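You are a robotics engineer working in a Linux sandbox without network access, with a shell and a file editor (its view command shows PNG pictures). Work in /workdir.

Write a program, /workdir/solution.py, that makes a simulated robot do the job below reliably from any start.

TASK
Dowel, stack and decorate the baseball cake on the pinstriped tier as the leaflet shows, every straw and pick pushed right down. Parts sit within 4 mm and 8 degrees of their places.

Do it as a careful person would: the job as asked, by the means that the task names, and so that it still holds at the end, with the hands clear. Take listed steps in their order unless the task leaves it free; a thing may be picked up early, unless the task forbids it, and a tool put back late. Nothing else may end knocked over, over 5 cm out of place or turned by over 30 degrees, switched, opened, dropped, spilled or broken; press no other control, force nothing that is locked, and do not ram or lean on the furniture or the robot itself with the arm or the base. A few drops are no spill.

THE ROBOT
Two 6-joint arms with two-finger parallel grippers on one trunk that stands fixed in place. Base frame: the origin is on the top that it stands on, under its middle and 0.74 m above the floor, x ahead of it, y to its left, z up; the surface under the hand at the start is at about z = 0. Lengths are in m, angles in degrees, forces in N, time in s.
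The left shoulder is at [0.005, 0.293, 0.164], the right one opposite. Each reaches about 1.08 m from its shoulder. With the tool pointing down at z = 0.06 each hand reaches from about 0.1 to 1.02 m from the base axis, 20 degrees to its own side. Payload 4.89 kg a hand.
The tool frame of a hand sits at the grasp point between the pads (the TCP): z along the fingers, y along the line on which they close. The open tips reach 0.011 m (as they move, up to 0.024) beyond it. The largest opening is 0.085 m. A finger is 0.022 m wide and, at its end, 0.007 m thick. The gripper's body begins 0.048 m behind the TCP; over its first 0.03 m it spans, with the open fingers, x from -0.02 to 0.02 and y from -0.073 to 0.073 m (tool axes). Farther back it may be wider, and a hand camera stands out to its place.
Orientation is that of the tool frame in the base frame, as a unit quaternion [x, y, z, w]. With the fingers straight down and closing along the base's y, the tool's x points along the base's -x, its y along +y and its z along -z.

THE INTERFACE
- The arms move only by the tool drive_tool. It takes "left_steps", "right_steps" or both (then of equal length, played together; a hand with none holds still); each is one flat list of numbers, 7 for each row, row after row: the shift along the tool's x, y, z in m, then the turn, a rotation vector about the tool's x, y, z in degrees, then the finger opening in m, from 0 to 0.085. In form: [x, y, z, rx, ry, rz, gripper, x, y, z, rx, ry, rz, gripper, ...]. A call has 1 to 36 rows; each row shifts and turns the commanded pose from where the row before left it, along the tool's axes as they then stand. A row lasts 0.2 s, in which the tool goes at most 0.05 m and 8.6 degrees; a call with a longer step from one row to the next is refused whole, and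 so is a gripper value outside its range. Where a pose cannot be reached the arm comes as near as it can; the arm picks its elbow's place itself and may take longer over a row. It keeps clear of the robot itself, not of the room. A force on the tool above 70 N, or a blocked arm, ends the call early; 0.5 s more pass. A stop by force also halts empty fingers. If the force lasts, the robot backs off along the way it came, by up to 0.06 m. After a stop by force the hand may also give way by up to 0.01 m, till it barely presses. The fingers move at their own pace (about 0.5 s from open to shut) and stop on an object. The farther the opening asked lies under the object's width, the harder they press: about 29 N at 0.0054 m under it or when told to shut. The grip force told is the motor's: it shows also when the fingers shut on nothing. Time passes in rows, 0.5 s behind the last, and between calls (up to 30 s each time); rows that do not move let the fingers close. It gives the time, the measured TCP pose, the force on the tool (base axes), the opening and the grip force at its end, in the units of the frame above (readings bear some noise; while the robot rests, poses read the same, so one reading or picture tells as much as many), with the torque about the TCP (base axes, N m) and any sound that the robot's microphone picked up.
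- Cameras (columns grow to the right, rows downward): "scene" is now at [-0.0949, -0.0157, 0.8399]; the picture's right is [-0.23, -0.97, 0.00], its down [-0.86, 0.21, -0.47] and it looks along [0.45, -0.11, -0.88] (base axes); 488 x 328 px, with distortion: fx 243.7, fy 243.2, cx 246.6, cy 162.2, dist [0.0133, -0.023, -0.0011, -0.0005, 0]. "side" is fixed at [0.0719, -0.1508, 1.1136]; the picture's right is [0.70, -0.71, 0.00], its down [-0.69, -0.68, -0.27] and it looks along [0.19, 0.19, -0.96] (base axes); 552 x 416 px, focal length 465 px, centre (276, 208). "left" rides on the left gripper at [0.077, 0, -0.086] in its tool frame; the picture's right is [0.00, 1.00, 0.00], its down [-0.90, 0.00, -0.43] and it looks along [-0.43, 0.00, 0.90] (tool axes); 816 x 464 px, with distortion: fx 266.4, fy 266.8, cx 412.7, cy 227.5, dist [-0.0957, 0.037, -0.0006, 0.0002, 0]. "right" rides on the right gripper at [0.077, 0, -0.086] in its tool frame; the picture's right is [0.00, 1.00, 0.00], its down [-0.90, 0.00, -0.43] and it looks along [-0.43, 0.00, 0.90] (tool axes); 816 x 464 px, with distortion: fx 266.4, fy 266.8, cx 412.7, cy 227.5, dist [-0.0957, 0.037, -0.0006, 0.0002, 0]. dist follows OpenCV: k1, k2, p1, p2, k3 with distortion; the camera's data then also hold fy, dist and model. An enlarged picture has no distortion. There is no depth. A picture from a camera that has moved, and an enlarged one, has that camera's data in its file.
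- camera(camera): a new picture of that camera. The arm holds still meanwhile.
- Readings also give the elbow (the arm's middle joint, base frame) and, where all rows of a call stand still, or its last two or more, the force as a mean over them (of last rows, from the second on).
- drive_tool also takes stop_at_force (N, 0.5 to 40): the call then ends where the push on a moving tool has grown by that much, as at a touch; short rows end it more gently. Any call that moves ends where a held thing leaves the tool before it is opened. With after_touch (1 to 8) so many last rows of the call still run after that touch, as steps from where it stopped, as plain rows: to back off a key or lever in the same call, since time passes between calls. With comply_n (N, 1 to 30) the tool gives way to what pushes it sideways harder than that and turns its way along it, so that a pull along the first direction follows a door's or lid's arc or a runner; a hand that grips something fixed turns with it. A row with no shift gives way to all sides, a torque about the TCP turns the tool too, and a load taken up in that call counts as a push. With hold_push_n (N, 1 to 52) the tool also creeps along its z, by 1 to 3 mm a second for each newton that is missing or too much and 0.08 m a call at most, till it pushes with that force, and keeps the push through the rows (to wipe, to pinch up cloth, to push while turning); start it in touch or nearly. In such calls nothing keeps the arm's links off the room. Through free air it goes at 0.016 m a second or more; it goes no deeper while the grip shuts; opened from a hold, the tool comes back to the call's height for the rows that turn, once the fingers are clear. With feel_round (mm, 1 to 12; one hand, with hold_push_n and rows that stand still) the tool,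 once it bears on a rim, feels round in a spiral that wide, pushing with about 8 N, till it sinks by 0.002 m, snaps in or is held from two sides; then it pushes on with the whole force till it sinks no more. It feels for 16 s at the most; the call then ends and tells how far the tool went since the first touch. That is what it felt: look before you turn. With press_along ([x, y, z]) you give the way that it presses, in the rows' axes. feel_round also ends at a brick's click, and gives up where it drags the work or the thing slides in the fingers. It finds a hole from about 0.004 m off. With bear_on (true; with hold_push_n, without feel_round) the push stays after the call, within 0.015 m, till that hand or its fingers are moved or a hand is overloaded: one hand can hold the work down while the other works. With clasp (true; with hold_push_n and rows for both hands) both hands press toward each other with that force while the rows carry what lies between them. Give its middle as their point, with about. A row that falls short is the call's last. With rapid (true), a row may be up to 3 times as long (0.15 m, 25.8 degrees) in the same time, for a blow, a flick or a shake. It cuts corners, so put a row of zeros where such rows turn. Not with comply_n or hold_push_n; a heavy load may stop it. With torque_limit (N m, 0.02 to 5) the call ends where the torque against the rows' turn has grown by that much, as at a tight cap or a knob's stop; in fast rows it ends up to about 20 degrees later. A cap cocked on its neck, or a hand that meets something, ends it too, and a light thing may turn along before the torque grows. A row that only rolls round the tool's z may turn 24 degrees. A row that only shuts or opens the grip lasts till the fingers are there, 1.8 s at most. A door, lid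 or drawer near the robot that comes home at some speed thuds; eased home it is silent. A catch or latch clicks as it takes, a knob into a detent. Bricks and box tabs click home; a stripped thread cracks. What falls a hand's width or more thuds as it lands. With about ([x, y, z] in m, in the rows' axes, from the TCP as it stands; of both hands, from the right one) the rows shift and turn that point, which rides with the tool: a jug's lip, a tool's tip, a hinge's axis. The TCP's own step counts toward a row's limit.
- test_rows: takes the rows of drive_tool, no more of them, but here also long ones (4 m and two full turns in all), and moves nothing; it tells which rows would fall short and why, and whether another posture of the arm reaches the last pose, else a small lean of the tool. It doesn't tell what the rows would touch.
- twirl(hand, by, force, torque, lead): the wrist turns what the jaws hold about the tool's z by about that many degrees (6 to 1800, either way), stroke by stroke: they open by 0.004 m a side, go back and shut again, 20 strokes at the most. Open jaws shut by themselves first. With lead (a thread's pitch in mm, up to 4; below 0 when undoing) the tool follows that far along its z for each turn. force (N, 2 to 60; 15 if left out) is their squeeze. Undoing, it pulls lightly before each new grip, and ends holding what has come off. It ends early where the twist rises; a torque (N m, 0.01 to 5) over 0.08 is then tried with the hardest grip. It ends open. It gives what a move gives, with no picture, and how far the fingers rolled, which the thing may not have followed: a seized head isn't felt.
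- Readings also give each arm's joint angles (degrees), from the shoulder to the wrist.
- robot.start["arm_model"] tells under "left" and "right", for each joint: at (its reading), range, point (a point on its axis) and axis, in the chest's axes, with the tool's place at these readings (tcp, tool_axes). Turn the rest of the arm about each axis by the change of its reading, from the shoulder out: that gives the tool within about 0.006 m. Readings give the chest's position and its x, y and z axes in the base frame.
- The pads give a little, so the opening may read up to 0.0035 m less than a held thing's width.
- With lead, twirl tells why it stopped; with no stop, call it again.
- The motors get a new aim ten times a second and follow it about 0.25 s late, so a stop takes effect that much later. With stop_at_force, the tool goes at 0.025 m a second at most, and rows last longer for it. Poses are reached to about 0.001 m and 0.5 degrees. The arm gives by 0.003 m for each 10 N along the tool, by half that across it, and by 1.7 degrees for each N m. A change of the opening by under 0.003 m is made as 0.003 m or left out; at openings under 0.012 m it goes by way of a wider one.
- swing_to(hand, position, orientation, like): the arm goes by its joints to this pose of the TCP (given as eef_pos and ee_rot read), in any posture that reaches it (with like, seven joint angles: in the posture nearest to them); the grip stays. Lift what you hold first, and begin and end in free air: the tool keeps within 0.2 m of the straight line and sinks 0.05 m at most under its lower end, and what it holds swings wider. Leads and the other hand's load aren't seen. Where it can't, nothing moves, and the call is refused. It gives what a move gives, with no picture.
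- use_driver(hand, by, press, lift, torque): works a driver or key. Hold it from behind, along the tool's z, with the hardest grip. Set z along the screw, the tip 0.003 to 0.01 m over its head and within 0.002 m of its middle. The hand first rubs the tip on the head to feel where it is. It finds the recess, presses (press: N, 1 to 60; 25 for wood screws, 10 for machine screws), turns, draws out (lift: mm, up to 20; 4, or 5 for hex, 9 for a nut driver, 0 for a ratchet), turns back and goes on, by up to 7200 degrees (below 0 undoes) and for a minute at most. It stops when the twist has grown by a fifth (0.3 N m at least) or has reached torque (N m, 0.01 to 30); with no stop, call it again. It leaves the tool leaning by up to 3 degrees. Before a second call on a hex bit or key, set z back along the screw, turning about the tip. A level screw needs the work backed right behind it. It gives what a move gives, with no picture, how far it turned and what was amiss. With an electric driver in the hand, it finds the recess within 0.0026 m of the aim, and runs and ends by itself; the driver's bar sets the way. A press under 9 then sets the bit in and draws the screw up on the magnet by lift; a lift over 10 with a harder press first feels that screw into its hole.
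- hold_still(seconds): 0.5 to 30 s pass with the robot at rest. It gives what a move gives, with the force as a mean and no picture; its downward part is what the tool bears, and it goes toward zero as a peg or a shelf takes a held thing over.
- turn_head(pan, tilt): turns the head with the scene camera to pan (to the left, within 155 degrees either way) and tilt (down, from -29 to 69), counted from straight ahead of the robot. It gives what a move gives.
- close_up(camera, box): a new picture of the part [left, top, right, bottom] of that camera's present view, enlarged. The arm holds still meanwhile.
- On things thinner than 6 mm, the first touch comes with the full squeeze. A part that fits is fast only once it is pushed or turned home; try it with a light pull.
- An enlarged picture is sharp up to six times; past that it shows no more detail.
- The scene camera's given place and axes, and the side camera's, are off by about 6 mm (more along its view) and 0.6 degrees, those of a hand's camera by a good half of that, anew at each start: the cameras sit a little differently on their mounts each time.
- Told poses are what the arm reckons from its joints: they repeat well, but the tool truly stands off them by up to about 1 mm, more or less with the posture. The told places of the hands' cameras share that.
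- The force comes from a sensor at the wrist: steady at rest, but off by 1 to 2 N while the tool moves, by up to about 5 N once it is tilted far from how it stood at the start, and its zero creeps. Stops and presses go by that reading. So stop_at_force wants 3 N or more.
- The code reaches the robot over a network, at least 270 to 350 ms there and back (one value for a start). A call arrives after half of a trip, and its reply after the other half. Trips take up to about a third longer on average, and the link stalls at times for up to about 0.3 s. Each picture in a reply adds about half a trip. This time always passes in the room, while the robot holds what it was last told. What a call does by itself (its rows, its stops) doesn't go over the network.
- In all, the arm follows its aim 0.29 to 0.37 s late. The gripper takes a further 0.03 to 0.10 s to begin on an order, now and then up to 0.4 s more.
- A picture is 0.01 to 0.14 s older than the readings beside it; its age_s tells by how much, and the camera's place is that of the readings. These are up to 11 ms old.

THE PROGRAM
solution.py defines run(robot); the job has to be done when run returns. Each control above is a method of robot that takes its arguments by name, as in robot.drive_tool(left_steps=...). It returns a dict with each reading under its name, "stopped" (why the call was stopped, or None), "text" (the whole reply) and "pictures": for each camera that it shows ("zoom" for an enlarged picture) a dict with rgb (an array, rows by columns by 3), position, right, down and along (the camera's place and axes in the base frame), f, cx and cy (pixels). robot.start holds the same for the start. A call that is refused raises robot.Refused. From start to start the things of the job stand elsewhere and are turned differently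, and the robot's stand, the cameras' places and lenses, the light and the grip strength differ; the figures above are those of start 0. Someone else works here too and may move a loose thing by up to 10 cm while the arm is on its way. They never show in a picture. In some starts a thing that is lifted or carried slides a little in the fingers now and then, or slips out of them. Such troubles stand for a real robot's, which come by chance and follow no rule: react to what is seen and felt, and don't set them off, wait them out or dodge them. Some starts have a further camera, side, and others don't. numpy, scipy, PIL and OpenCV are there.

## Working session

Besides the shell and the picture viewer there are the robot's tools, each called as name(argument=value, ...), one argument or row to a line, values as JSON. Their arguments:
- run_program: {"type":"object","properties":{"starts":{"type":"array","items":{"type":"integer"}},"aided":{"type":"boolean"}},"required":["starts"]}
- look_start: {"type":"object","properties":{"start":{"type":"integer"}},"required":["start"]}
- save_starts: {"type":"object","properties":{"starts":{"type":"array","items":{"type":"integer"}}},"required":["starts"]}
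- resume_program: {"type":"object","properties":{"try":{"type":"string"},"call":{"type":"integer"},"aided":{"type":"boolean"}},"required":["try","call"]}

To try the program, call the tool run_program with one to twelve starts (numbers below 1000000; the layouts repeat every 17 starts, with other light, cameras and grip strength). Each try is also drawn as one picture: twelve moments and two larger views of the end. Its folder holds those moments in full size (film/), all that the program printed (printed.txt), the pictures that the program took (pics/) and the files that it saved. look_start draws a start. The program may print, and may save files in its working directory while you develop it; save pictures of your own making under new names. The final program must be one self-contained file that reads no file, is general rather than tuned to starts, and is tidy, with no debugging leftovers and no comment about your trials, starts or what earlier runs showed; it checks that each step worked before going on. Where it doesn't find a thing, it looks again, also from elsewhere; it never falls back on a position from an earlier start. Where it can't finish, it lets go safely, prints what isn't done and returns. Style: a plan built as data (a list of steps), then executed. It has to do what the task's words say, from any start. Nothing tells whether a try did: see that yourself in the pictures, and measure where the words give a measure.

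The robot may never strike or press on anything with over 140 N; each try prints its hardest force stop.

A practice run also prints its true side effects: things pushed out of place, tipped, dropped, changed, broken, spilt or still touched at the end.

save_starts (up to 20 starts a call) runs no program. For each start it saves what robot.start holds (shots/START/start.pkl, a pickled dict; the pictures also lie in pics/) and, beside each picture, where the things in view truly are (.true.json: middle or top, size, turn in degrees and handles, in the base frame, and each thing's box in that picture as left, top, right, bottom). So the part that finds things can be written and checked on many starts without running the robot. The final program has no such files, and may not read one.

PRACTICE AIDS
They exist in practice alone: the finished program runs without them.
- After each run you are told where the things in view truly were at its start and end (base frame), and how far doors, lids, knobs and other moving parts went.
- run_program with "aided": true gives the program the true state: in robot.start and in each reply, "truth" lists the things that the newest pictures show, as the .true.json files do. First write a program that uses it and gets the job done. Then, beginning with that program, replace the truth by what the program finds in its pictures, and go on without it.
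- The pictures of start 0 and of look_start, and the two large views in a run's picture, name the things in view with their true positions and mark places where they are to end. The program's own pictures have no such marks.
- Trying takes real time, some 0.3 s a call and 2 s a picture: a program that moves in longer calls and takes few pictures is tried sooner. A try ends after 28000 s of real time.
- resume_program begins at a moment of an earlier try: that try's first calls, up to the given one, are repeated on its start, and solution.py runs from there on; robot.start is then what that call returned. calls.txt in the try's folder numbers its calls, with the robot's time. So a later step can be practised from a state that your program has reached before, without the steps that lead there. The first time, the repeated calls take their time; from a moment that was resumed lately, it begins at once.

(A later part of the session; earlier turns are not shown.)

```bash
cd /workdir; cat mk.sh mkw.sh res.sh; wc -l src/*.py; cat src/p1_arm.py src/p2_kit.py
```

```text
#!/bin/sh
cd /workdir; cat src/p[0-9]*.py src/dev.py "$@" > solution.py
#!/bin/sh
# mkw.sh WORLDFILE exp.py
cd /workdir; python3 -c "
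import pickle,sys,numpy as np
w=pickle.load(open('$1','rb'))
for p in w['lenses'].values(): p['rgb']=np.array(p['rgb'].shape) if p['rgb'].ndim>1 else p['rgb']
print('WORLD =',repr(pickle.dumps(w)))" > /tmp/w.py; shift; ./mk.sh /tmp/w.py "$@"
#!/bin/sh
# res.sh RUN STEPNAME : build a solution that goes on after that step
cd /workdir; n=$(echo "$2" | tr ' ' '_'); w=runs/$1/w_$n.world; [ -f $w ] || w=runs/$1/w.world
cat > /tmp/r.py <<F
def _resume(rig, steps):
    load_world(rig, pickle.loads(WORLD)); return steps[[s.name for s in steps].index('$2') + 1:]
DEV['resume'] = _resume
_Rig = Rig
def Rig(robot):
    robot.start.setdefault('pictures', {}); return _Rig(robot)
F
./mkw.sh $w /tmp/r.py; python3 -c "
import pickle,solution; w=pickle.load(open('$w','rb')); t=w.get('time')
if t: print([l for l in open('runs/$1/calls.txt') if float(l.split()[1])<=t+0.05][-1])"
    26 src/dev.py
   313 src/p1_arm.py
   103 src/p2_kit.py
   366 src/p3_motion.py
   136 src/p4_view.py
   424 src/p5_find.py
   210 src/p6_survey.py
   243 src/p7_sticks.py
   315 src/p8_grass.py
   147 src/p9_ball.py
    77 src/p9m_room.py
    96 src/p9z_plan.py
    16 src/truths.py
  2472 total
import itertools
from contextlib import suppress
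from dataclasses import astuple, dataclass, field, replace
from functools import cached_property

import cv2
import numpy as np
from scipy.optimize import least_squares, linear_sum_assignment
from scipy.signal import find_peaks
from scipy.spatial.transform import Rotation

UP = np.array([0.0, 0.0, 1.0])


class Trouble(Exception):
    """A step did not work out."""


# ---------------------------------------------------------------- geometry

def wrap(degrees, period=360.0):
    return (degrees + period / 2) % period - period / 2


def heading(vector):
    return float(np.degrees(np.arctan2(vector[1], vector[0])))


def toward(degrees):
    return np.array([np.cos(np.radians(degrees)), np.sin(np.radians(degrees)), 0.0])


def unit(vector):
    return vector / np.linalg.norm(vector, axis=-1, keepdims=True)


def at_height(point, z):
    return np.array([point[0], point[1], z])


def apart(a, b):
    """Distance as seen from above."""
    return float(np.hypot(a[0] - b[0], a[1] - b[1]))


def turn(axis, degrees):
    return Rotation.from_euler(axis, degrees, degrees=True).as_matrix()


def fingers_down(yaw, tilt=0.0):
    """Tool axes with the camera on the side `yaw`; `tilt` raises the camera over the fingers."""
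    return turn('z', yaw) @ np.diag([1.0, -1.0, -1.0]) @ turn('y', tilt)


# ---------------------------------------------------------------- the arms

CAMERA = np.array([0.077, 0.0, -0.086])
HOUSING, UPPER_ARM, FOREARM, GRIPPER, LOAD = range(5)
LEAST_GAP = np.array([-0.001, 0.002, 0.002, 0.002, 0.002])


def finger_reach(opening):
    """How far the finger tips stand beyond the TCP."""
    return 0.024 - 0.013 * (opening / 0.085) ** 3


def gripper_balls(opening):
    """Balls (x, y, z, radius) that cover the gripper, in the tool frame."""
    tip, half = finger_reach(opening), opening / 2
    balls = [(0, 0, -0.065, 0.02), (-0.042, 0, -0.122, 0.02), (0.055, 0, -0.12, 0.022)]
    for side in (1, -1):
        balls += [(0, side * (half + 0.004), tip - 0.009, 0.011),
                  (0, side * (half + 0.005), tip - 0.026, 0.012),
                  (0, side * (half + 0.014), tip - 0.045, 0.018),
                  (0, side * (half / 2 + 0.035), -0.048, 0.019),
                  (0, side * 0.055, -0.073, 0.02), (0, side * 0.027, -0.068, 0.021),
                  (0.02, side * 0.02, -0.103, 0.02), (-0.02, side * 0.02, -0.103, 0.02),
                  (-0.046, side * 0.008, -0.096, 0.016), (0.083, side * 0.009, -0.103, 0.022)]
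    return np.array(balls)


class Arm:
    """Kinematics of one six-joint arm; the left one is the mirror image of the right."""

    SHOULDER = np.array([0.06, -0.42, 0.164])
    UPPER, FORE, SIDE, WRIST, TOOL = 0.425, 0.392, 0.134, 0.1, 0.242
    LOW = np.array([-165.0, -90.0, 10.0, -60.0, 15.0, -173.0])
    HIGH = np.array([165.0, 105.0, 159.0, 265.0, 165.0, 173.0])

    def __init__(self, name):
        self.name = name
        self.mirror = np.array([1.0, 1.0 if name == 'right' else -1.0, 1.0])

    @staticmethod
    def _plane(q1):
        zero = np.zeros_like(q1)
        return (np.stack([np.cos(q1), np.sin(q1), zero], -1),
                np.stack([-np.sin(q1), np.cos(q1), zero], -1))

    @staticmethod
    def _lean(out, angle):
        return np.sin(angle)[:, None] * out + np.cos(angle)[:, None] * UP

    def solve(self, positions, axes):
        """Joint angles for tool poses; NaN where a pose is out of reach."""
        positions = np.atleast_2d(positions) * self.mirror
        axes = np.broadcast_to(axes, (len(positions), 3, 3))
        x, z = axes[:, :, 0] * self.mirror, axes[:, :, 2] * self.mirror
        wrist = positions - self.TOOL * z - self.SHOULDER
        radius = np.hypot(wrist[:, 0], wrist[:, 1])
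        with np.errstate(invalid='ignore', divide='ignore'):
            q1 = np.arctan2(wrist[:, 1], wrist[:, 0]) - np.arcsin(self.SIDE / radius)
            out, side = self._plane(q1)
            q5 = np.arccos((z * side).sum(1))
            pitch = np.arctan2(-(z * out).sum(1), -z[:, 2])
            offset = self._lean(out, pitch + np.pi / 2)
            joint = wrist - self.WRIST * offset
            u, v = (joint * out).sum(1), joint[:, 2]
            q3 = np.arccos((u * u + v * v - self.UPPER ** 2 - self.FORE ** 2)
                           / (2 * self.UPPER * self.FORE))
            q2 = np.arctan2(u, v) - np.arctan2(self.FORE * np.sin(q3),
                                               self.UPPER + self.FORE * np.cos(q3))
            q6 = np.arctan2((x * np.cross(offset, z)).sum(1), -(x * offset).sum(1))
            q = np.degrees(np.stack([q1, q2, q3, q2 + q3 - pitch, q5, q6], 1))
            q[~(((q >= self.LOW) & (q <= self.HIGH)).all(1) & (radius > 0.185))] = np.nan
        return q

    def _chain(self, joints):
        """The links as (from, to, radius, group), and the tool pose, for the right arm."""
        q1, q2, q3, q4, q5, q6 = np.radians(np.atleast_2d(joints)).T
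        out, side = self._plane(q1)
        elbow = self.SHOULDER + self.UPPER * self._lean(out, q2)
        joint = elbow + self.FORE * self._lean(out, q2 + q3)
        offset = self._lean(out, q2 + q3 - q4 + np.pi / 2)
        wrist = joint + self.SIDE * side + self.WRIST * offset
        z = (np.sin(q5)[:, None] * self._lean(out, q2 + q3 - q4 + np.pi)
             + np.cos(q5)[:, None] * side)
        x = np.sin(q6)[:, None] * np.cross(offset, z) - np.cos(q6)[:, None] * offset
        root, top = self.SHOULDER + 0.138 * side, elbow + 0.138 * side
        links = [(self.SHOULDER + 0.05 * side, root, 0.06, 2, HOUSING),
                 (root, root, 0.083, 1, HOUSING),
                 (0.85 * root + 0.15 * top, top, 0.08, 7, UPPER_ARM),
                 (elbow + 0.007 * side, joint + 0.007 * side, 0.06, 9, FOREARM),
                 (joint - 0.01 * side, joint + self.SIDE * side, 0.052, 4, FOREARM),
                 (wrist - 0.11 * offset, wrist + 0.005 * offset, 0.05, 4, FOREARM),
                 (wrist - 0.02 * z, wrist + 0.122 * z, 0.044, 5, GRIPPER)]
        return links, wrist + self.TOOL * z, x, z

    def poses(self, joints):
        _, tcp, x, z = self._chain(joints)
        x, z = x * self.mirror, z * self.mirror
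        return tcp * self.mirror, np.stack([x, np.cross(z, x), z], -1)

    def body(self, joints, opening, load=None):
        """Balls that cover the arm and its load: centres for each posture, radii, groups."""
        links = self._chain(joints)[0]
        tcp, axes = self.poses(joints)
        centres, radii, groups = [], [], []
        for start, end, radius, count, group in links:
            share = np.linspace(0, 1, count)[:, None]
            centres.append((start[:, None] * (1 - share) + end[:, None] * share) * self.mirror)
            radii += [radius] * count
            groups += [group] * count
        for balls, group in ((gripper_balls(opening), GRIPPER), (load, LOAD)):
            if balls is not None:
                centres.append(tcp[:, None] + balls[:, :3] @ axes.transpose(0, 2, 1))
                radii += list(balls[:, 3])
                groups += [group] * len(balls)
        return np.concatenate(centres, 1), np.array(radii), np.array(groups)

    def distance(self, point):
        return apart(point, self.SHOULDER * self.mirror)

    def column(self):
        """The fixed column under the shoulder, as a post."""
        x, y, z = self.SHOULDER * self.mirror
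        return post((x, y), 0.066, z + 0.07)


# ---------------------------------------------------------------- the room

def post(centre, radius, top, foot=0.0, rounding=0.0):
    """An upright cylinder with rounded edges."""
    return (centre[0], centre[1], radius, foot, top, rounding)


def gap_to_posts(points, posts):
    if not len(posts):
        return np.full(points.shape[:-1], np.inf)
    x, y, radius, foot, top, rounding = np.array(posts, np.float32).T
    points = points.astype(np.float32)[..., None]
    across = np.hypot(points[..., 0, :] - x, points[..., 1, :] - y) - radius + rounding
    along = np.maximum(points[..., 2, :] - top, foot - points[..., 2, :]) + rounding
    gap = (np.hypot(np.maximum(across, 0), np.maximum(along, 0))
           + np.minimum(np.maximum(across, along), 0) - rounding)
    return gap.min(-1)


def gap_between(centres, radii, others, other_radii):
    """For each ball of each posture, the gap to the nearest of the other balls."""
    squares = ((centres ** 2).sum(-1)[..., None] + (others ** 2).sum(-1)[..., None, :]
               - 2 * centres @ np.swapaxes(others, -1, -2))
    return (np.sqrt(np.maximum(squares, 0)) - other_radii).min(-1) - radii


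MAST = [post((0.0, 0.0), 0.055, 0.1), post((-0.03, 0.0), 0.028, 0.25), post((-0.055, 0.0), 0.032, 0.5),
        post((-0.09, 0.0), 0.035, 0.75), post((-0.1, 0.0), 0.12, 1.0, foot=0.72)]


@dataclass
class Room:
    """The fixed surroundings, as limits beyond which the bench is not known to be free."""
    right_wall: float = -9.0
    back_wall: float = 0.7
    leaflet_foot: float = 9.0
    leaflet_end: float = -9.0
    neighbour: float = 9.0

    def gap(self, points):
        x, y, z = np.moveaxis(points, -1, 0)
        leaflet = np.maximum.reduce([0.89 * (self.leaflet_foot + 0.5 * z - x), z - 0.27,
                                     self.leaflet_end - y])
        tray = np.maximum.reduce([self.neighbour - y, 0.7 * (self.neighbour - y + z - 0.025),
                                  z - 0.085, 0.2 - x])
        kit = np.maximum.reduce([self.neighbour + 0.15 - y, z - 0.2, 0.22 - x])
        return np.minimum.reduce([z, y - self.right_wall, self.back_wall - x, leaflet, tray, kit])


def densely(path):
    """Postures close together along a path."""
    return np.concatenate([np.linspace(a, b, int(abs(b - a)[:5].max() / 1.5 + abs(b - a)[5] / 8) + 2)
                           for a, b in zip(path, path[1:])])


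@dataclass
class Space:
    """Everything that one arm has to keep clear of."""
    arm: Arm
    room: Room
    posts: list
    other: tuple = None

    def gaps(self, joints, opening, load=None):
        """The smallest gap of each group of links in each posture; some count for less."""
        joints = np.atleast_2d(joints)
        gaps = np.full((len(joints), LOAD + 1), -1.0)
        valid = np.flatnonzero(np.isfinite(joints).all(1))
        for chunk in np.array_split(valid, len(valid) // 300 + 1):
            if len(chunk):
                gaps[chunk] = self._gaps(*self.arm.body(joints[chunk], opening, load))
        return gaps

    def _gaps(self, centres, radii, groups):
        gap = np.minimum(self.room.gap(centres), gap_to_posts(centres, self.posts + MAST)) - radii
        gap[:, groups == HOUSING] *= 2
        if self.other is not None:
            gap = np.minimum(gap, 0.6 * gap_between(centres, radii, *self.other) + 0.004)
        hand, trunk = groups >= GRIPPER, groups <= UPPER_ARM
        own = np.minimum(
            gap_between(centres[:, hand], radii[hand], centres[:, trunk], radii[trunk]),
            gap_to_posts(centres[:, hand], [self.arm.column()]) - radii[hand])
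        gap[:, hand] = np.minimum(gap[:, hand], 0.7 * own + 0.004)
        return np.stack([gap[:, groups == g].min(1, initial=1.0) for g in range(LOAD + 1)], 1)

    def shoulder_gap(self, start, goals):
        """The smallest gap that the shoulder passes when the first joint turns to each goal."""
        turns = np.arange(-180, 181)
        centres, radii, groups = self.arm.body([(start + t, 0, 90, 90, 90, 0) for t in turns], 0.0)
        housing = groups == HOUSING
        gap = 2 * (gap_to_posts(centres[:, housing], self.posts) - radii[housing]).min(1)
        passed = np.r_[np.minimum.accumulate(gap[180::-1])[:0:-1], np.minimum.accumulate(gap[180:])]
        passed = np.where(passed > gap[180] - 0.002, gap, passed)
        return np.interp(np.nan_to_num(goals) - start, turns, passed)

    def route(self, start, goal, opening, load=None):
        """A short list of postures with free straight joint moves between, and its spare room."""
        ends = self.gaps([start, goal], opening, load).min(0)
        wanted = np.minimum(ends - 0.002, [0.015, 0.015, 0.02, 0.025, 0.02])
        legs = {}

        def leg(a, b):
            key = (a.tobytes(), b.tobytes())
            if key not in legs:
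                legs[key] = self.gaps(densely([a, b]), opening, load).min(0)
            return legs[key]

        best, best_slack = None, -np.inf
        for path in self._paths(start, goal):
            gaps = np.min([leg(a, b) for a, b in zip(path, path[1:])], axis=0)
            slack = (gaps - wanted)[1:].min() + 0.2 * min(gaps[HOUSING] - wanted[HOUSING], 0)
            if slack > best_slack and (gaps >= np.minimum(wanted, LEAST_GAP)).all():
                best, best_slack = path, slack
                if slack >= 0:
                    break
        return best, best_slack

    def _paths(self, start, goal):
        """Ways to try, the shortest first: direct, raised at either end, turning separately."""
        paths = []
        for a, b in itertools.product([start] + self._above(start), [goal] + self._above(goal)):
            for middle in ([], [np.r_[b[0], a[1:]]], [np.r_[a[0], b[1:]]], [np.r_[a[:5], b[5]]],
                           [np.r_[b[:5], a[5]]]):
                path = [start, a, *middle, b, goal]
                paths.append([q for i, q in enumerate(path) if i == 0 or q is not path[i - 1]])
        return sorted(paths, key=lambda p: sum(abs(b - a).max() + 5 for a, b in zip(p, p[1:])))

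    def _above(self, joints):
        """Postures with the tool higher up than in this one, also drawn in or pushed out."""
        (tcp,), (axes,) = self.arm.poses(joints)
        out = unit(at_height(tcp - self.arm.SHOULDER * self.arm.mirror, 0))
        places = [tcp + rise * UP + shift * out for rise, shift in
                  ((0.06, 0), (0.14, 0), (0.25, 0), (0.1, -0.08), (0.2, -0.2), (0.15, 0.12))]
        return [q for q in self.arm.solve(places, axes) if np.isfinite(q).all()]


# ---------------------------------------------------------------- the kit

BASE_TOP, GRASS_TOP, BALL_TOP, RACK_TOP = 0.107, 0.062, 0.078, 0.04
TOPS = {'base': BASE_TOP, 'grass': GRASS_TOP, 'ball': BALL_TOP, 'rack': RACK_TOP}
BALL_RADIUS, BALL_MIDDLE, GRASS_RADIUS = 0.046, 0.032, 0.058
RACK_SIZE = (0.189, 0.094)
ROD_HOLE, WIDE_HOLE, NARROW_HOLE, CHAMFER = 0.0068, 0.0063, 0.0033, 0.001


def ring(radius, angles):
    return [radius * toward(angle) for angle in angles]


# Holes in a tier's own frame, whose x points to the front of the cake.
STRAW_HOLES = ring(0.0431, (135, -135, 45, -45))
CANDLE_HOLES = ring(0.086, (0, 32, -32, 64, -64))
PENNANT_HOLES = ring(0.086, (-128, 128))
GRASS_HOLES = ring(0.031, (180, 60, -60))
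SLOTS = [np.array([along, across, 0.0]) for across in (0.023, -0.023)
         for along in (-0.069, -0.023, 0.023, 0.069)]


@dataclass
class Stick:
    """A kind of upright part; heights count from its lower end."""
    length: float
    width: float        # between the pads
    pinch: float        # the opening that holds it without crushing it
    stem: float         # radius of the lower end
    racked: float       # height of the lower end in the rack
    sink: float         # how deep it goes into its hole
    grip: float         # height of the TCP on it
    coloured: list      # points that show its colour
    flat: int = 0       # 0: round; else the angle after which it looks the same again
    lean: float = 0.0   # how far its own weight tips its top over, in the play of a hole


def upright(low, high):
    return [(0, 0, z) for z in np.linspace(low, high, 6)]


FLAG_CLOTH = [(x, 0, 0.122 + z * (0.055 - x)) for x in (0.01, 0.02, 0.03, 0.04) for z in (0.0, 0.15)]
PENNANT = Stick(0.135, 0.006, 0.0048, 0.003, 0.004, 0.022, 0.133, FLAG_CLOTH, 360, lean=0.005)
STICKS = {
    'long straw': Stick(0.0945, 0.012, 0.007, 0.006, 0.02, 0.095, 0.0985, upright(0.05, 0.092)),
    'short straw': Stick(0.058, 0.012, 0.007, 0.006, 0.02, 0.058, 0.062, upright(0.036, 0.056)),
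    'rod': Stick(0.187, 0.012, 0.007, 0.006, 0.005, 0.095, 0.18, upright(0.11, 0.183)),
    'candle': Stick(0.086, 0.013, 0.008, 0.003, 0.02, 0.022, 0.082, upright(0.05, 0.08)),
    'red pennant': PENNANT,
    'yellow pennant': PENNANT,
    'star': Stick(0.082, 0.008, 0.004, 0.003, 0.02, 0.022, 0.076,
                  [(x, 0, 0.062) for x in (-0.012, -0.006, 0, 0.006, 0.012)], 180),
}
RACKS = (['long straw'] * 4 + ['short straw'] * 3 + ['rod'],
         ['candle'] * 5 + ['red pennant', 'yellow pennant', 'star'])

# Rounded upright cylinders (x, y, radius, foot, top, rounding) that cover each thing.
FLAG = [(0.012, 0, 0.008, 0.11, 0.137, 0), (0.028, 0, 0.008, 0.118, 0.137, 0),
        (0.046, 0, 0.009, 0.125, 0.137, 0)]
SHAPES = {
    'base': [(0, 0, 0.101, 0, BASE_TOP, 0), (0, 0, 0.123, 0, 0.01, 0)],
    'grass': [(0, 0, GRASS_RADIUS, 0, GRASS_TOP, 0), (0, 0, 0.067, 0, 0.008, 0)],
    'ball': [(0, 0, 0.047, -0.015, 0.079, 0.047)],
    'rack': [(slot[0], slot[1], 0.032, 0, RACK_TOP, 0) for slot in SLOTS],
    **{kind: [(0, 0, stick.width / 2, 0, stick.length, 0)] for kind, stick in STICKS.items()},
}
SHAPES['red pennant'] += FLAG
SHAPES['yellow pennant'] += FLAG
SHAPES['star'] += [(side * 0.013, 0, 0.008, 0.043, 0.072, 0) for side in (1, -1)]


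@dataclass(eq=False)
class Thing:
    kind: str
    foot: np.ndarray
    yaw: float = 0.0
    on: 'Thing' = None          # the rack or tier that carries it

    @property
    def placed(self):
        return self.on is not None and self.on.kind != 'rack'

    def point(self, local, z=0.0):
        return self.foot + turn('z', self.yaw) @ np.asarray(local, float) + z * UP

    @property
    def top(self):
        return self.point((0, 0, TOPS[self.kind] if self.kind in TOPS else STICKS[self.kind].length))

    def posts(self):
        return [post(self.point((x, y, 0)), radius, self.foot[2] + top, self.foot[2] + foot, rounding)
                for x, y, radius, foot, top, rounding in SHAPES[self.kind]]

    def as_load(self, position, axes):
        """Balls that cover the thing, in the frame of a tool that holds it at this pose."""
        balls = []
        for x, y, radius, foot, top, _ in self.posts():
            half = min(radius, (top - foot) / 2)
            for z in np.linspace(foot + half, top - half, int((top - foot) / max(radius, 0.012)) + 1):
                balls.append((*(axes.T @ (np.array([x, y, z]) - position)), radius))
        return np.array(balls)
```

```bash
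cd /workdir; cat src/p3_motion.py src/p4_view.py
```

```text
# ---------------------------------------------------------------- moving

def eased(effort):
    """Where the rows end along a path, given the rows that it needs up to each of its points."""
    count = int(np.ceil(effort[-1])) + 2
    rise = np.arange(1, count + 1)
    speed = np.minimum(np.minimum(rise, rise[::-1]), 3)
    return np.interp(np.cumsum(speed) / speed.sum() * effort[-1], effort,
                     np.linspace(0, 1, len(effort)))


def rotation_between(a, b):
    """The turn from axes a to axes b, as a rotation vector in a's axes (degrees)."""
    return Rotation.from_matrix(np.swapaxes(a, -1, -2) @ b).as_rotvec(degrees=True)


class Hand:
    """One arm with its gripper and camera."""

    def __init__(self, rig, name):
        self.rig, self.name, self.arm = rig, name, Arm(name)
        self.opening = float(np.clip(self.width, 0, 0.085))
        self.held = self.load = self.hold = None
        self.mount = np.zeros(6)
        self.grey = None

    def _read(self, key):
        return np.array(self.rig.state[f'{self.name}_{key}'], float)

    position = property(lambda self: self._read('eef_pos'))
    axes = property(lambda self: Rotation.from_quat(self._read('ee_rot')).as_matrix())
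    joints = property(lambda self: np.delete(self._read('joint angles'), 2))
    force = property(lambda self: self._read('wrist_force'))
    width = property(lambda self: float(self._read('grip_width')))
    squeeze = property(lambda self: float(self._read('grasp_force')))
    gripping = property(lambda self: self.squeeze > 2 and self.width > 0.003)
    partner = property(lambda self: next(h for h in self.rig.hands if h is not self))
    held_foot = property(lambda self: self.position + self.axes @ self.hold)

    def take(self, thing):
        """Notes that the thing now rides with this hand."""
        self.held, self.load = thing, thing.as_load(self.position, self.axes)
        self.note_foot(thing.foot)

    def note_foot(self, foot):
        self.hold = self.axes.T @ (foot - self.position)

    def release(self, opening):
        self.held = self.load = None
        self.grip(opening)

    def obstacle(self, joints=None):
        """The arm as balls, for the other arm to avoid."""
        centres, radii, _ = self.arm.body(self.joints if joints is None else joints,
                                          self.opening, self.load)
        return centres.reshape(-1, 3), np.tile(radii, len(centres))

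    def space(self, ignore=(), partner=True):
        posts = [p for thing in self.rig.things if thing not in (*ignore, self.held) for p in thing.posts()]
        return Space(self.arm, self.rig.room, posts + [self.partner.arm.column()],
                     self.partner.obstacle() if partner else None)

    def between(self, position, axes, shares):
        """Rows (position, axes, opening) at these shares of the straight way to a pose."""
        origin, first = self.position, self.axes
        twist = rotation_between(first, axes)
        return [(origin + share * (position - origin),
                 first @ Rotation.from_rotvec(share * twist, degrees=True).as_matrix(), self.opening)
                for share in shares]

    def along(self, path, pace=1.0):
        """Rows that follow a list of postures."""
        rows = []
        for a, b in zip(path, path[1:]):
            dense = np.linspace(a, b, 120)
            positions, axes = self.arm.poses(dense)
            steps = np.maximum.reduce([
                np.linalg.norm(np.diff(positions, axis=0), axis=1) / 0.045,
                np.linalg.norm(rotation_between(axes[:-1], axes[1:]), axis=1) / 8,
                np.full(119, abs(b - a).max() / 119 / 9 + 1e-9)])
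            shares = eased(np.r_[0, np.cumsum(steps)] / pace)
            rows += [(*pose, self.opening) for pose in zip(*self.arm.poses(a + np.outer(shares, b - a)))]
        return rows

    def follow(self, rows, settle=2, **options):
        """Drives through the rows; gives why it stopped early, or None."""
        return self.rig.drive({self: rows + rows[-1:] * settle}, **options)

    def line(self, position, axes=None, step=0.03, **options):
        axes = self.axes if axes is None else axes
        effort = max(np.linalg.norm(position - self.position) / step,
                     np.linalg.norm(rotation_between(self.axes, axes)) / 6, 1e-6)
        return self.follow(self.between(position, axes, eased(np.array([0, effort]))), **options)

    def check(self, stopped):
        """Raises if the held thing is gone, or if more than its sliding has stopped the move."""
        if self.held and not self.gripping:
            raise Trouble(f'the {self.held.kind} has slipped out')
        if stopped and 'left the tool' not in stopped:
            raise Trouble(stopped)

    def go(self, position, axes=None, step=0.03, **options):
        """Goes along a straight line through free air."""
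        for _ in range(4):
            stopped = self.line(position, axes, step, **options)
            self.check(stopped)
            if not stopped:
                return

    def rise(self, height, step=0.03):
        self.go(self.position + height * UP, step=step)

    def feel(self, position, axes=None, step=0.001, force=3):
        """Goes toward a place till it is there or touches something; tells whether it touched."""
        for _ in range(4):
            stopped = self.line(position, axes, step, stop_at_force=force)
            if not stopped or 'left the tool' not in stopped:
                break
            self.check(stopped)
        return bool(stopped)

    def way_to(self, joints, ignore=(), partner=True):
        return self.space(ignore, partner).route(self.joints, joints, self.opening, self.load)

    def travel(self, joints, ignore=(), pace=1.0, shoo=True):
        """Goes to a posture by a free way; with `shoo` the other arm makes way if it has to."""
        for _ in range(4):
            path, slack = self.way_to(joints, ignore)
            if shoo and slack < -0.003:
                alone, better = self.way_to(joints, ignore, partner=False)
                if better > slack + 0.002:
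                    self.partner.make_way(densely(alone)[::-3])
                    path, slack = self.way_to(joints, ignore)
            if path is None:
                raise Trouble(f'no free way for the {self.name} arm')
            self.check(self.follow(self.along(path, pace)))
            if np.linalg.norm(self.arm.poses(joints)[0][0] - self.position) < 0.004:
                return
        raise Trouble(f'the {self.name} arm falls short of its goal')

    def grip(self, opening):
        self.opening = float(opening)
        return self.follow([(self.position, self.axes, self.opening)], settle=1)

    def rest_postures(self):
        grid = itertools.product(range(-60, 101, 16), (-50, -35, -20, -5, 10), (30, 55, 80, 105, 125))
        joints = np.array([(q1, q2, q3, q2 + q3, 90, np.clip(self.joints[5], -90, 90))
                           for q1, q2, q3 in grid], float)
        positions = self.arm.poses(joints)[0]
        reach = np.linalg.norm((positions * self.arm.mirror - Arm.SHOULDER)[:, :2], axis=1)
        ahead = Arm.UPPER * np.sin(np.radians(joints[:, 1])) + Arm.FORE * np.sin(np.radians(joints[:, 3]))
        return joints[(positions[:, 2] > 0.38) & (reach > 0.2) & (ahead > 0.04)]

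    def make_way(self, postures):
        """Moves clear of these postures of the other arm, if it is in their way."""
        self.keep_clear(*self.partner.obstacle(postures))

    def keep_clear(self, *needed):
        """Goes to a rest posture away from these balls (centres, radii), if the arm is near them."""
        def room_left(joints):
            centres, radii, _ = self.arm.body(joints, self.opening)
            return np.array([gap_between(c, radii, *needed).min() for c in centres])

        now = room_left(self.joints)[0]
        if now > 0.06:
            return
        space, rests = self.space(), self.rest_postures()
        floor = np.minimum(space.gaps(self.joints, self.opening)[0], 0.015) - 0.001
        rests = rests[(space.gaps(rests, self.opening) >= floor).all(1)]
        rests = rests[space.shoulder_gap(self.joints[0], rests[:, 0]) >= min(floor[HOUSING], 0.005)]
        room = room_left(rests)
        merit = np.minimum(room, 0.06) * 10 + np.minimum(room, 0.15) - abs(rests - self.joints).max(1) * 5e-4
        for index in [i for i in np.argsort(-merit) if room[i] > now + 0.005][:8]:
            path, _ = self.way_to(rests[index])
            if path is not None:
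                self.check(self.follow(self.along(path)))
                return


class Rig:
    """The robot, its newest readings, and what it knows of the bench."""

    def __init__(self, robot):
        self.robot, self.state = robot, dict(robot.start)
        self.room, self.things = Room(), []
        self.wide_views, self.mistaken, self.barred_ways = [], [], []
        self.lenses = robot.start['pictures']
        self.left, self.right = self.hands = Hand(self, 'left'), Hand(self, 'right')

    def call(self, control, **arguments):
        try:
            reply = getattr(self.robot, control)(**arguments)
        except self.robot.Refused as refusal:
            raise Trouble(f'{control} refused: {refusal}') from refusal
        self.state.update(reply)
        return reply

    def drive(self, moves, **options):
        """Plays rows of poses for one hand or both; gives why it stopped early, or None."""
        count, steps = max(map(len, moves.values())), {}
        for hand, rows in moves.items():
            position, axes, steps[hand] = hand.position, hand.axes, []
            for goal, goal_axes, opening in rows + rows[-1:] * (count - len(rows)):
                steps[hand].append([*(axes.T @ (goal - position)),
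                                    *rotation_between(axes, goal_axes), opening])
                position, axes = goal, goal_axes
        for first in range(0, count, 36):
            chunk = {f'{hand.name}_steps': np.round(rows[first:first + 36], 6).ravel().tolist()
                     for hand, rows in steps.items()}
            stopped = self.call('drive_tool', **chunk, **options)['stopped']
            if stopped:
                return stopped
        return None

    def all(self, kind, placed=None):
        return [t for t in self.things if t.kind == kind and placed in (None, t.placed)]

    def riders(self, thing):
        """Everything that the thing carries."""
        return [r for t in self.things if t.on is thing for r in (t, *self.riders(t))]

    def shift(self, thing, seen):
        """Notes that the thing, with all that it carries, stands as seen."""
        old, twist = thing.foot, seen.yaw - thing.yaw
        for moved in (thing, *self.riders(thing)):
            moved.foot = seen.foot + turn('z', twist) @ (moved.foot - old)
            moved.yaw += twist

    def the(self, kind):
        found = self.all(kind)
        if not found:
            raise Trouble(f'the {kind} has not been found')
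        return found[0]


# ---------------------------------------------------------------- choosing how to stand

ROUND_YAWS = np.arange(0.0, 360.0, 10.0)
TILTS = (0, -8, 8, -16, 16, -24, 24, -32, 32)


@dataclass
class Visit:
    """An upright stroke of the tool, with what the camera has to see from its top."""
    spot: np.ndarray            # TCP at the lower end
    rise: float
    opening: float
    sights: list                # points that must be in view from the top
    ignore: list = field(default_factory=list)
    onto: Thing = None          # the finger tips may come right down to this thing
    aside: float = 0.0          # the TCP stands this far from the spot toward the camera's side
    back: float = 0.0           # and this far back along the fingers
    unseen: list = ()           # further things that do not count as hiding the sights

    def tcp(self, axes):
        return self.spot + self.aside * unit(axes[..., 0] * [1, 1, 0]) - self.back * axes[..., 2]

    def postures(self, arm, axes):
        """Joint angles by orientation and level."""
        levels = self.tcp(axes)[:, None] + np.outer(np.linspace(0, self.rise, 3), UP)
        return arm.solve(levels.reshape(-1, 3), np.repeat(axes, 3, axis=0)).reshape(len(axes), 3, 6)

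    def costs(self, hand, axes, partner=True):
        """For each orientation: 0 with room to spare, rising as it gets tight; inf if blocked."""
        joints = self.postures(hand.arm, axes)
        space = hand.space(self.ignore, partner)
        shoulder = space.shoulder_gap(hand.joints[0], joints[:, 0, 0])
        if self.onto:
            space = hand.space([*self.ignore, self.onto], partner)
            space.posts += [(x, y, r, foot, top - 0.016, 0) for x, y, r, foot, top, _ in self.onto.posts()]
        gap = space.gaps(joints.reshape(-1, 6), self.opening).reshape(len(axes), 3, -1).min(1)
        gap[:, HOUSING] = np.minimum(gap[:, HOUSING], shoulder)
        cost = ((np.maximum(0.015 - gap, 0) / 0.005) ** 2).sum(1)
        cost += np.maximum(30 - joints[:, :, 2].min(1), 0) / 10
        cost += np.maximum(abs(joints[:, :, 5]).max(1) - 155, 0) / 10
        cost[(gap < LEAST_GAP + 0.0005).any(1)] = np.inf
        space = hand.space([*self.ignore, *self.unseen], partner)
        for index in np.flatnonzero(np.isfinite(cost)):
            camera = self.tcp(axes[index]) + self.rise * UP + axes[index] @ CAMERA
            if not in_sight(space, joints[index, -1], camera, self.sights):
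                cost[index] += 8
        return np.where(np.isfinite(cost), cost, np.inf)


def in_sight(space, joints, camera, targets):
    """Whether neither a thing nor an arm stands between the camera and the targets."""
    if not len(targets):
        return True
    rays = np.concatenate([np.linspace(camera, target, 24)[2:-2] for target in targets])
    centres, radii, groups = space.arm.body(joints, 0.0)
    arms = [(centres[0, groups <= UPPER_ARM], radii[groups <= UPPER_ARM])]
    arms += [space.other] if space.other is not None else []
    return (gap_to_posts(rays, space.posts).min() > 0.004
            and all(gap_between(rays, 0.0, *balls).min() > 0.005 for balls in arms))


@dataclass
class Job:
    """Taking a thing and setting it down, with the ways to hold the tool that suit it."""
    pick: Visit
    place: Visit
    yaws: tuple = tuple(ROUND_YAWS)     # of the tool when it takes the thing
    turns: list = None                  # from there to setting it down; None for any
    tilts: tuple = TILTS
    tilt_axis: str = 'y'
    yaw_costs: tuple = 0.0

    def axes(self, yaws, tilt):
        return np.array([fingers_down(yaw) for yaw in yaws]) @ turn(self.tilt_axis, tilt)


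@dataclass
class Stance:
    """How one hand does a job."""
    job: Job
    hand: Hand
    cost: float
    pick_axes: np.ndarray
    place_axes: np.ndarray

    picking = property(lambda self: self.job.pick.postures(self.hand.arm, self.pick_axes[None])[0])
    placing = property(lambda self: self.job.place.postures(self.hand.arm, self.place_axes[None])[0])


def best_stance(hand, job, partner):
    """The hand's cheapest stance for the job, or None."""
    best = None
    for tilt in job.tilts:
        if best and best.cost <= abs(tilt) / 12:
            break
        pick_axes = job.axes(job.yaws, tilt)
        pick_cost = job.pick.costs(hand, pick_axes, partner) + job.yaw_costs
        if not np.isfinite(pick_cost).any():
            continue
        place_axes = job.axes(ROUND_YAWS if job.turns is None else np.add.outer(job.turns, job.yaws).ravel(), tilt)
        cost = pick_cost[:, None] + job.place.costs(hand, place_axes, partner) + abs(tilt) / 12
        if job.turns is not None:
            cost[np.tile(np.eye(len(job.yaws)) == 0, len(job.turns))] = np.inf
        rolls = [np.nan_to_num(visit.postures(hand.arm, axes)[:, 0, 5])
                 for visit, axes in ((job.pick, pick_axes), (job.place, place_axes))]
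        cost += (abs(rolls[0] - hand.joints[5])[:, None] + abs(rolls[0][:, None] - rolls[1])) / 400
        i, j = np.unravel_index(np.argmin(cost), cost.shape)
        if np.isfinite(cost[i, j]) and (best is None or cost[i, j] < best.cost):
            best = Stance(job, hand, cost[i, j], pick_axes[i], place_axes[j])
    return best


def least_cost(rig, job):
    stances = filter(None, (best_stance(hand, job, partner=False) for hand in rig.hands))
    return min((stance.cost for stance in stances), default=np.inf)


def choose_stance(rig, job):
    """Chooses the hand and its stance, and has the other arm make way for it."""
    stances = filter(None, (best_stance(hand, job, partner=False) for hand in rig.hands))
    for stance in sorted(stances, key=lambda s: s.cost + 3 * s.hand.arm.distance(job.pick.spot)):
        hand, picking, placing = stance.hand, stance.picking, stance.placing
        hand.partner.make_way(np.concatenate([picking, placing, np.linspace(picking[-1], placing[-1], 8),
                                              np.linspace(hand.joints, picking[-1], 6)]))
        stance = best_stance(hand, job, partner=True)
        if stance and hand.way_to(stance.picking[-1], partner=False)[0] is not None:
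            note('stance', hand.name, round(stance.cost, 1), round(np.degrees(np.arccos(min(1, -stance.pick_axes[2, 2])))))  # dev
            return stance
    raise Trouble('no arm can get there')


# ---------------------------------------------------------------- cameras

CAMERA_AXES = np.array([[0.0, 1.0, 0.0], [-0.902, 0.0, -0.432], [-0.432, 0.0, 0.902]])
CLEAR_RAY = np.array([-np.sin(np.radians(10)), 0.0, np.cos(np.radians(10))])
TONES = np.array([[1 / 3, 1 / 3, 1 / 3], [1, 0, -1], [-0.5, 1, -0.5]], np.float32)
LIGHT, WARM, GREEN = range(3)
LOOK_TILTS = (10, 20, 0, 30, -10, 42, -22)


class View:
    """A hand camera's picture, with its geometry corrected by what is known of the mount."""

    def __init__(self, picture, hand):
        self.rgb = np.ascontiguousarray(picture['rgb'])
        self.focus = np.array([picture['f'], picture.get('fy', picture['f'])], float)
        self.middle = np.array([picture['cx'], picture['cy']], float)
        self.lens = np.array(picture.get('dist', np.zeros(5)), float)
        self.told = (np.array(picture['position'], float),
                     np.array([picture['right'], picture['down'], picture['along']], float))
        self.tcp, self.name = hand.position, hand.name  # dev
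        self.tool, self.grey = hand.axes, hand.grey
        self.remount(hand.mount)

    @cached_property
    def _logs(self):
        return np.log(cv2.GaussianBlur(self.rgb.astype(np.float32), (0, 0), 0.7) + 10) @ TONES.T

    def measure_grey(self):
        """The tones of the bench, from a wide picture's part that is clear of the fingers."""
        return np.median(self._logs[:len(self.rgb) * 5 // 9], axis=(0, 1))

    @cached_property
    def tones(self):
        """Brightness, warmth and greenness, as log ratios to the bench's grey."""
        return self._logs - self.grey

    def slopes(self, blur):
        """How the tones change to the right and downward, over one blur width."""
        smooth = cv2.GaussianBlur(self.tones * np.float32([1, 1, 1.5]), (0, 0), blur)
        return [slope * blur for slope in np.gradient(smooth, axis=(1, 0))]

    def remount(self, mount):
        """Applies a shift (m) and a turn (rad) of the camera, both in the tool's axes."""
        self.origin = self.told[0] + self.tool @ mount[:3]
        self.axes = self.told[1] @ Rotation.from_rotvec(self.tool @ mount[3:]).as_matrix().T

    def project(self, points):
        local = (np.asarray(points, float) - self.origin) @ self.axes.T
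        flat = local[..., :2] / np.maximum(local[..., 2:], 1e-3)
        square = np.minimum((flat ** 2).sum(-1, keepdims=True), 4.0)
        return self.middle + self.focus * flat * (1 + self.lens[0] * square + self.lens[1] * square ** 2)

    def rays(self, pixels):
        bent = flat = (np.asarray(pixels, float) - self.middle) / self.focus
        for _ in range(8):
            square = (flat ** 2).sum(-1, keepdims=True)
            flat = bent / (1 + self.lens[0] * square + self.lens[1] * square ** 2)
        return flat @ self.axes[:2] + self.axes[2]

    def on_level(self, pixels, z):
        rays = self.rays(pixels)
        return self.origin + rays * (z - self.origin[2]) / rays[..., 2:]

    def pixel_size(self, point):
        return float((point - self.origin) @ self.axes[2] / self.focus[0])

    def holds(self, points, border=2):
        pixels = self.project(points)
        return ((pixels >= border) & (pixels < np.array(self.rgb.shape[1::-1]) - border)).all(-1)

    def clear_of_fingers(self, points):
        local = (points - self.origin) @ self.tool
        return local[..., 0] > -0.66 * local[..., 2]

    def sample(self, image, points):
        """The values of an image of this view where the points appear."""
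        pixels = self.project(points).astype(np.float32)
        flat = pixels.reshape(-1, 2)
        table = np.resize(flat, (len(flat) // 1000 + 1, 1000, 2))
        values = cv2.remap(image, table, None, cv2.INTER_LINEAR, borderMode=cv2.BORDER_REPLICATE)
        return values.reshape(-1, *image.shape[2:])[:len(flat)].reshape(*pixels.shape[:-1], *image.shape[2:])


def picture(hand):
    return View(hand.rig.call('camera', camera=hand.name)['pictures'][hand.name], hand)


def close_up(hand, points, margin):
    """An enlarged picture that holds the points and `margin` metres around them."""
    lens = hand.rig.lenses[hand.name]
    axes = CAMERA_AXES @ hand.axes.T
    wide = View(dict(lens, position=hand.position + hand.axes @ CAMERA,
                     right=axes[0], down=axes[1], along=axes[2]), hand)
    points = np.atleast_2d(points)
    pixels, pad = wide.project(points), margin / wide.pixel_size(points.mean(0))
    low, high = pixels.min(0) - pad, pixels.max(0) + pad
    size = np.array(wide.rgb.shape[1::-1], float)
    box = size * np.clip(((high - low) / size).max(), 1 / 6, 1)
    corner = np.clip((low + high - box) / 2, 0, size - box)
    return zoom(hand, [*corner, *(corner + box)])


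def zoom(hand, box):
    reply = hand.rig.call('close_up', camera=hand.name, box=[int(round(v)) for v in box])
    return View(reply['pictures']['zoom'], hand)


def viewpoint(hand, target, distance, yaws, tilts, ignore, partner):
    """The cheapest posture that has the target in the part of the picture clear of the fingers."""
    best = (np.inf, None)
    for rank, tilt in enumerate(tilts):
        if best[0] <= rank:
            break
        offset = -fingers_down(0, tilt) @ (CAMERA + distance * CLEAR_RAY)
        visit = Visit(target + offset[2] * UP, 0.0, hand.opening, [target], aside=offset[0], unseen=ignore)
        axes = np.array([fingers_down(yaw, tilt) for yaw in yaws])
        joints = visit.postures(hand.arm, axes)[:, 0]
        cost = visit.costs(hand, axes, partner) + rank + np.nan_to_num(abs(joints - hand.joints)).max(1) / 100
        if cost.min() < best[0]:
            best = (cost.min(), joints[cost.argmin()])
    return best


def go_and_look(hands, target, distance, yaws=ROUND_YAWS, tilts=LOOK_TILTS, ignore=()):
    """Takes one of the hands to where its camera sees the target; gives that hand."""
    options = [(*viewpoint(hand, target, distance, yaws, tilts, ignore, False), hand) for hand in hands]
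    for cost, joints, hand in sorted(options, key=lambda option: option[0] + 6 * option[2].arm.distance(target)):
        if np.isfinite(cost):
            hand.partner.make_way(np.linspace(hand.joints, joints, 8))
            cost, joints = viewpoint(hand, target, distance, yaws, tilts, ignore, True)
        if np.isfinite(cost):
            hand.travel(joints)
            return hand
    raise Trouble('no camera can get there')
```

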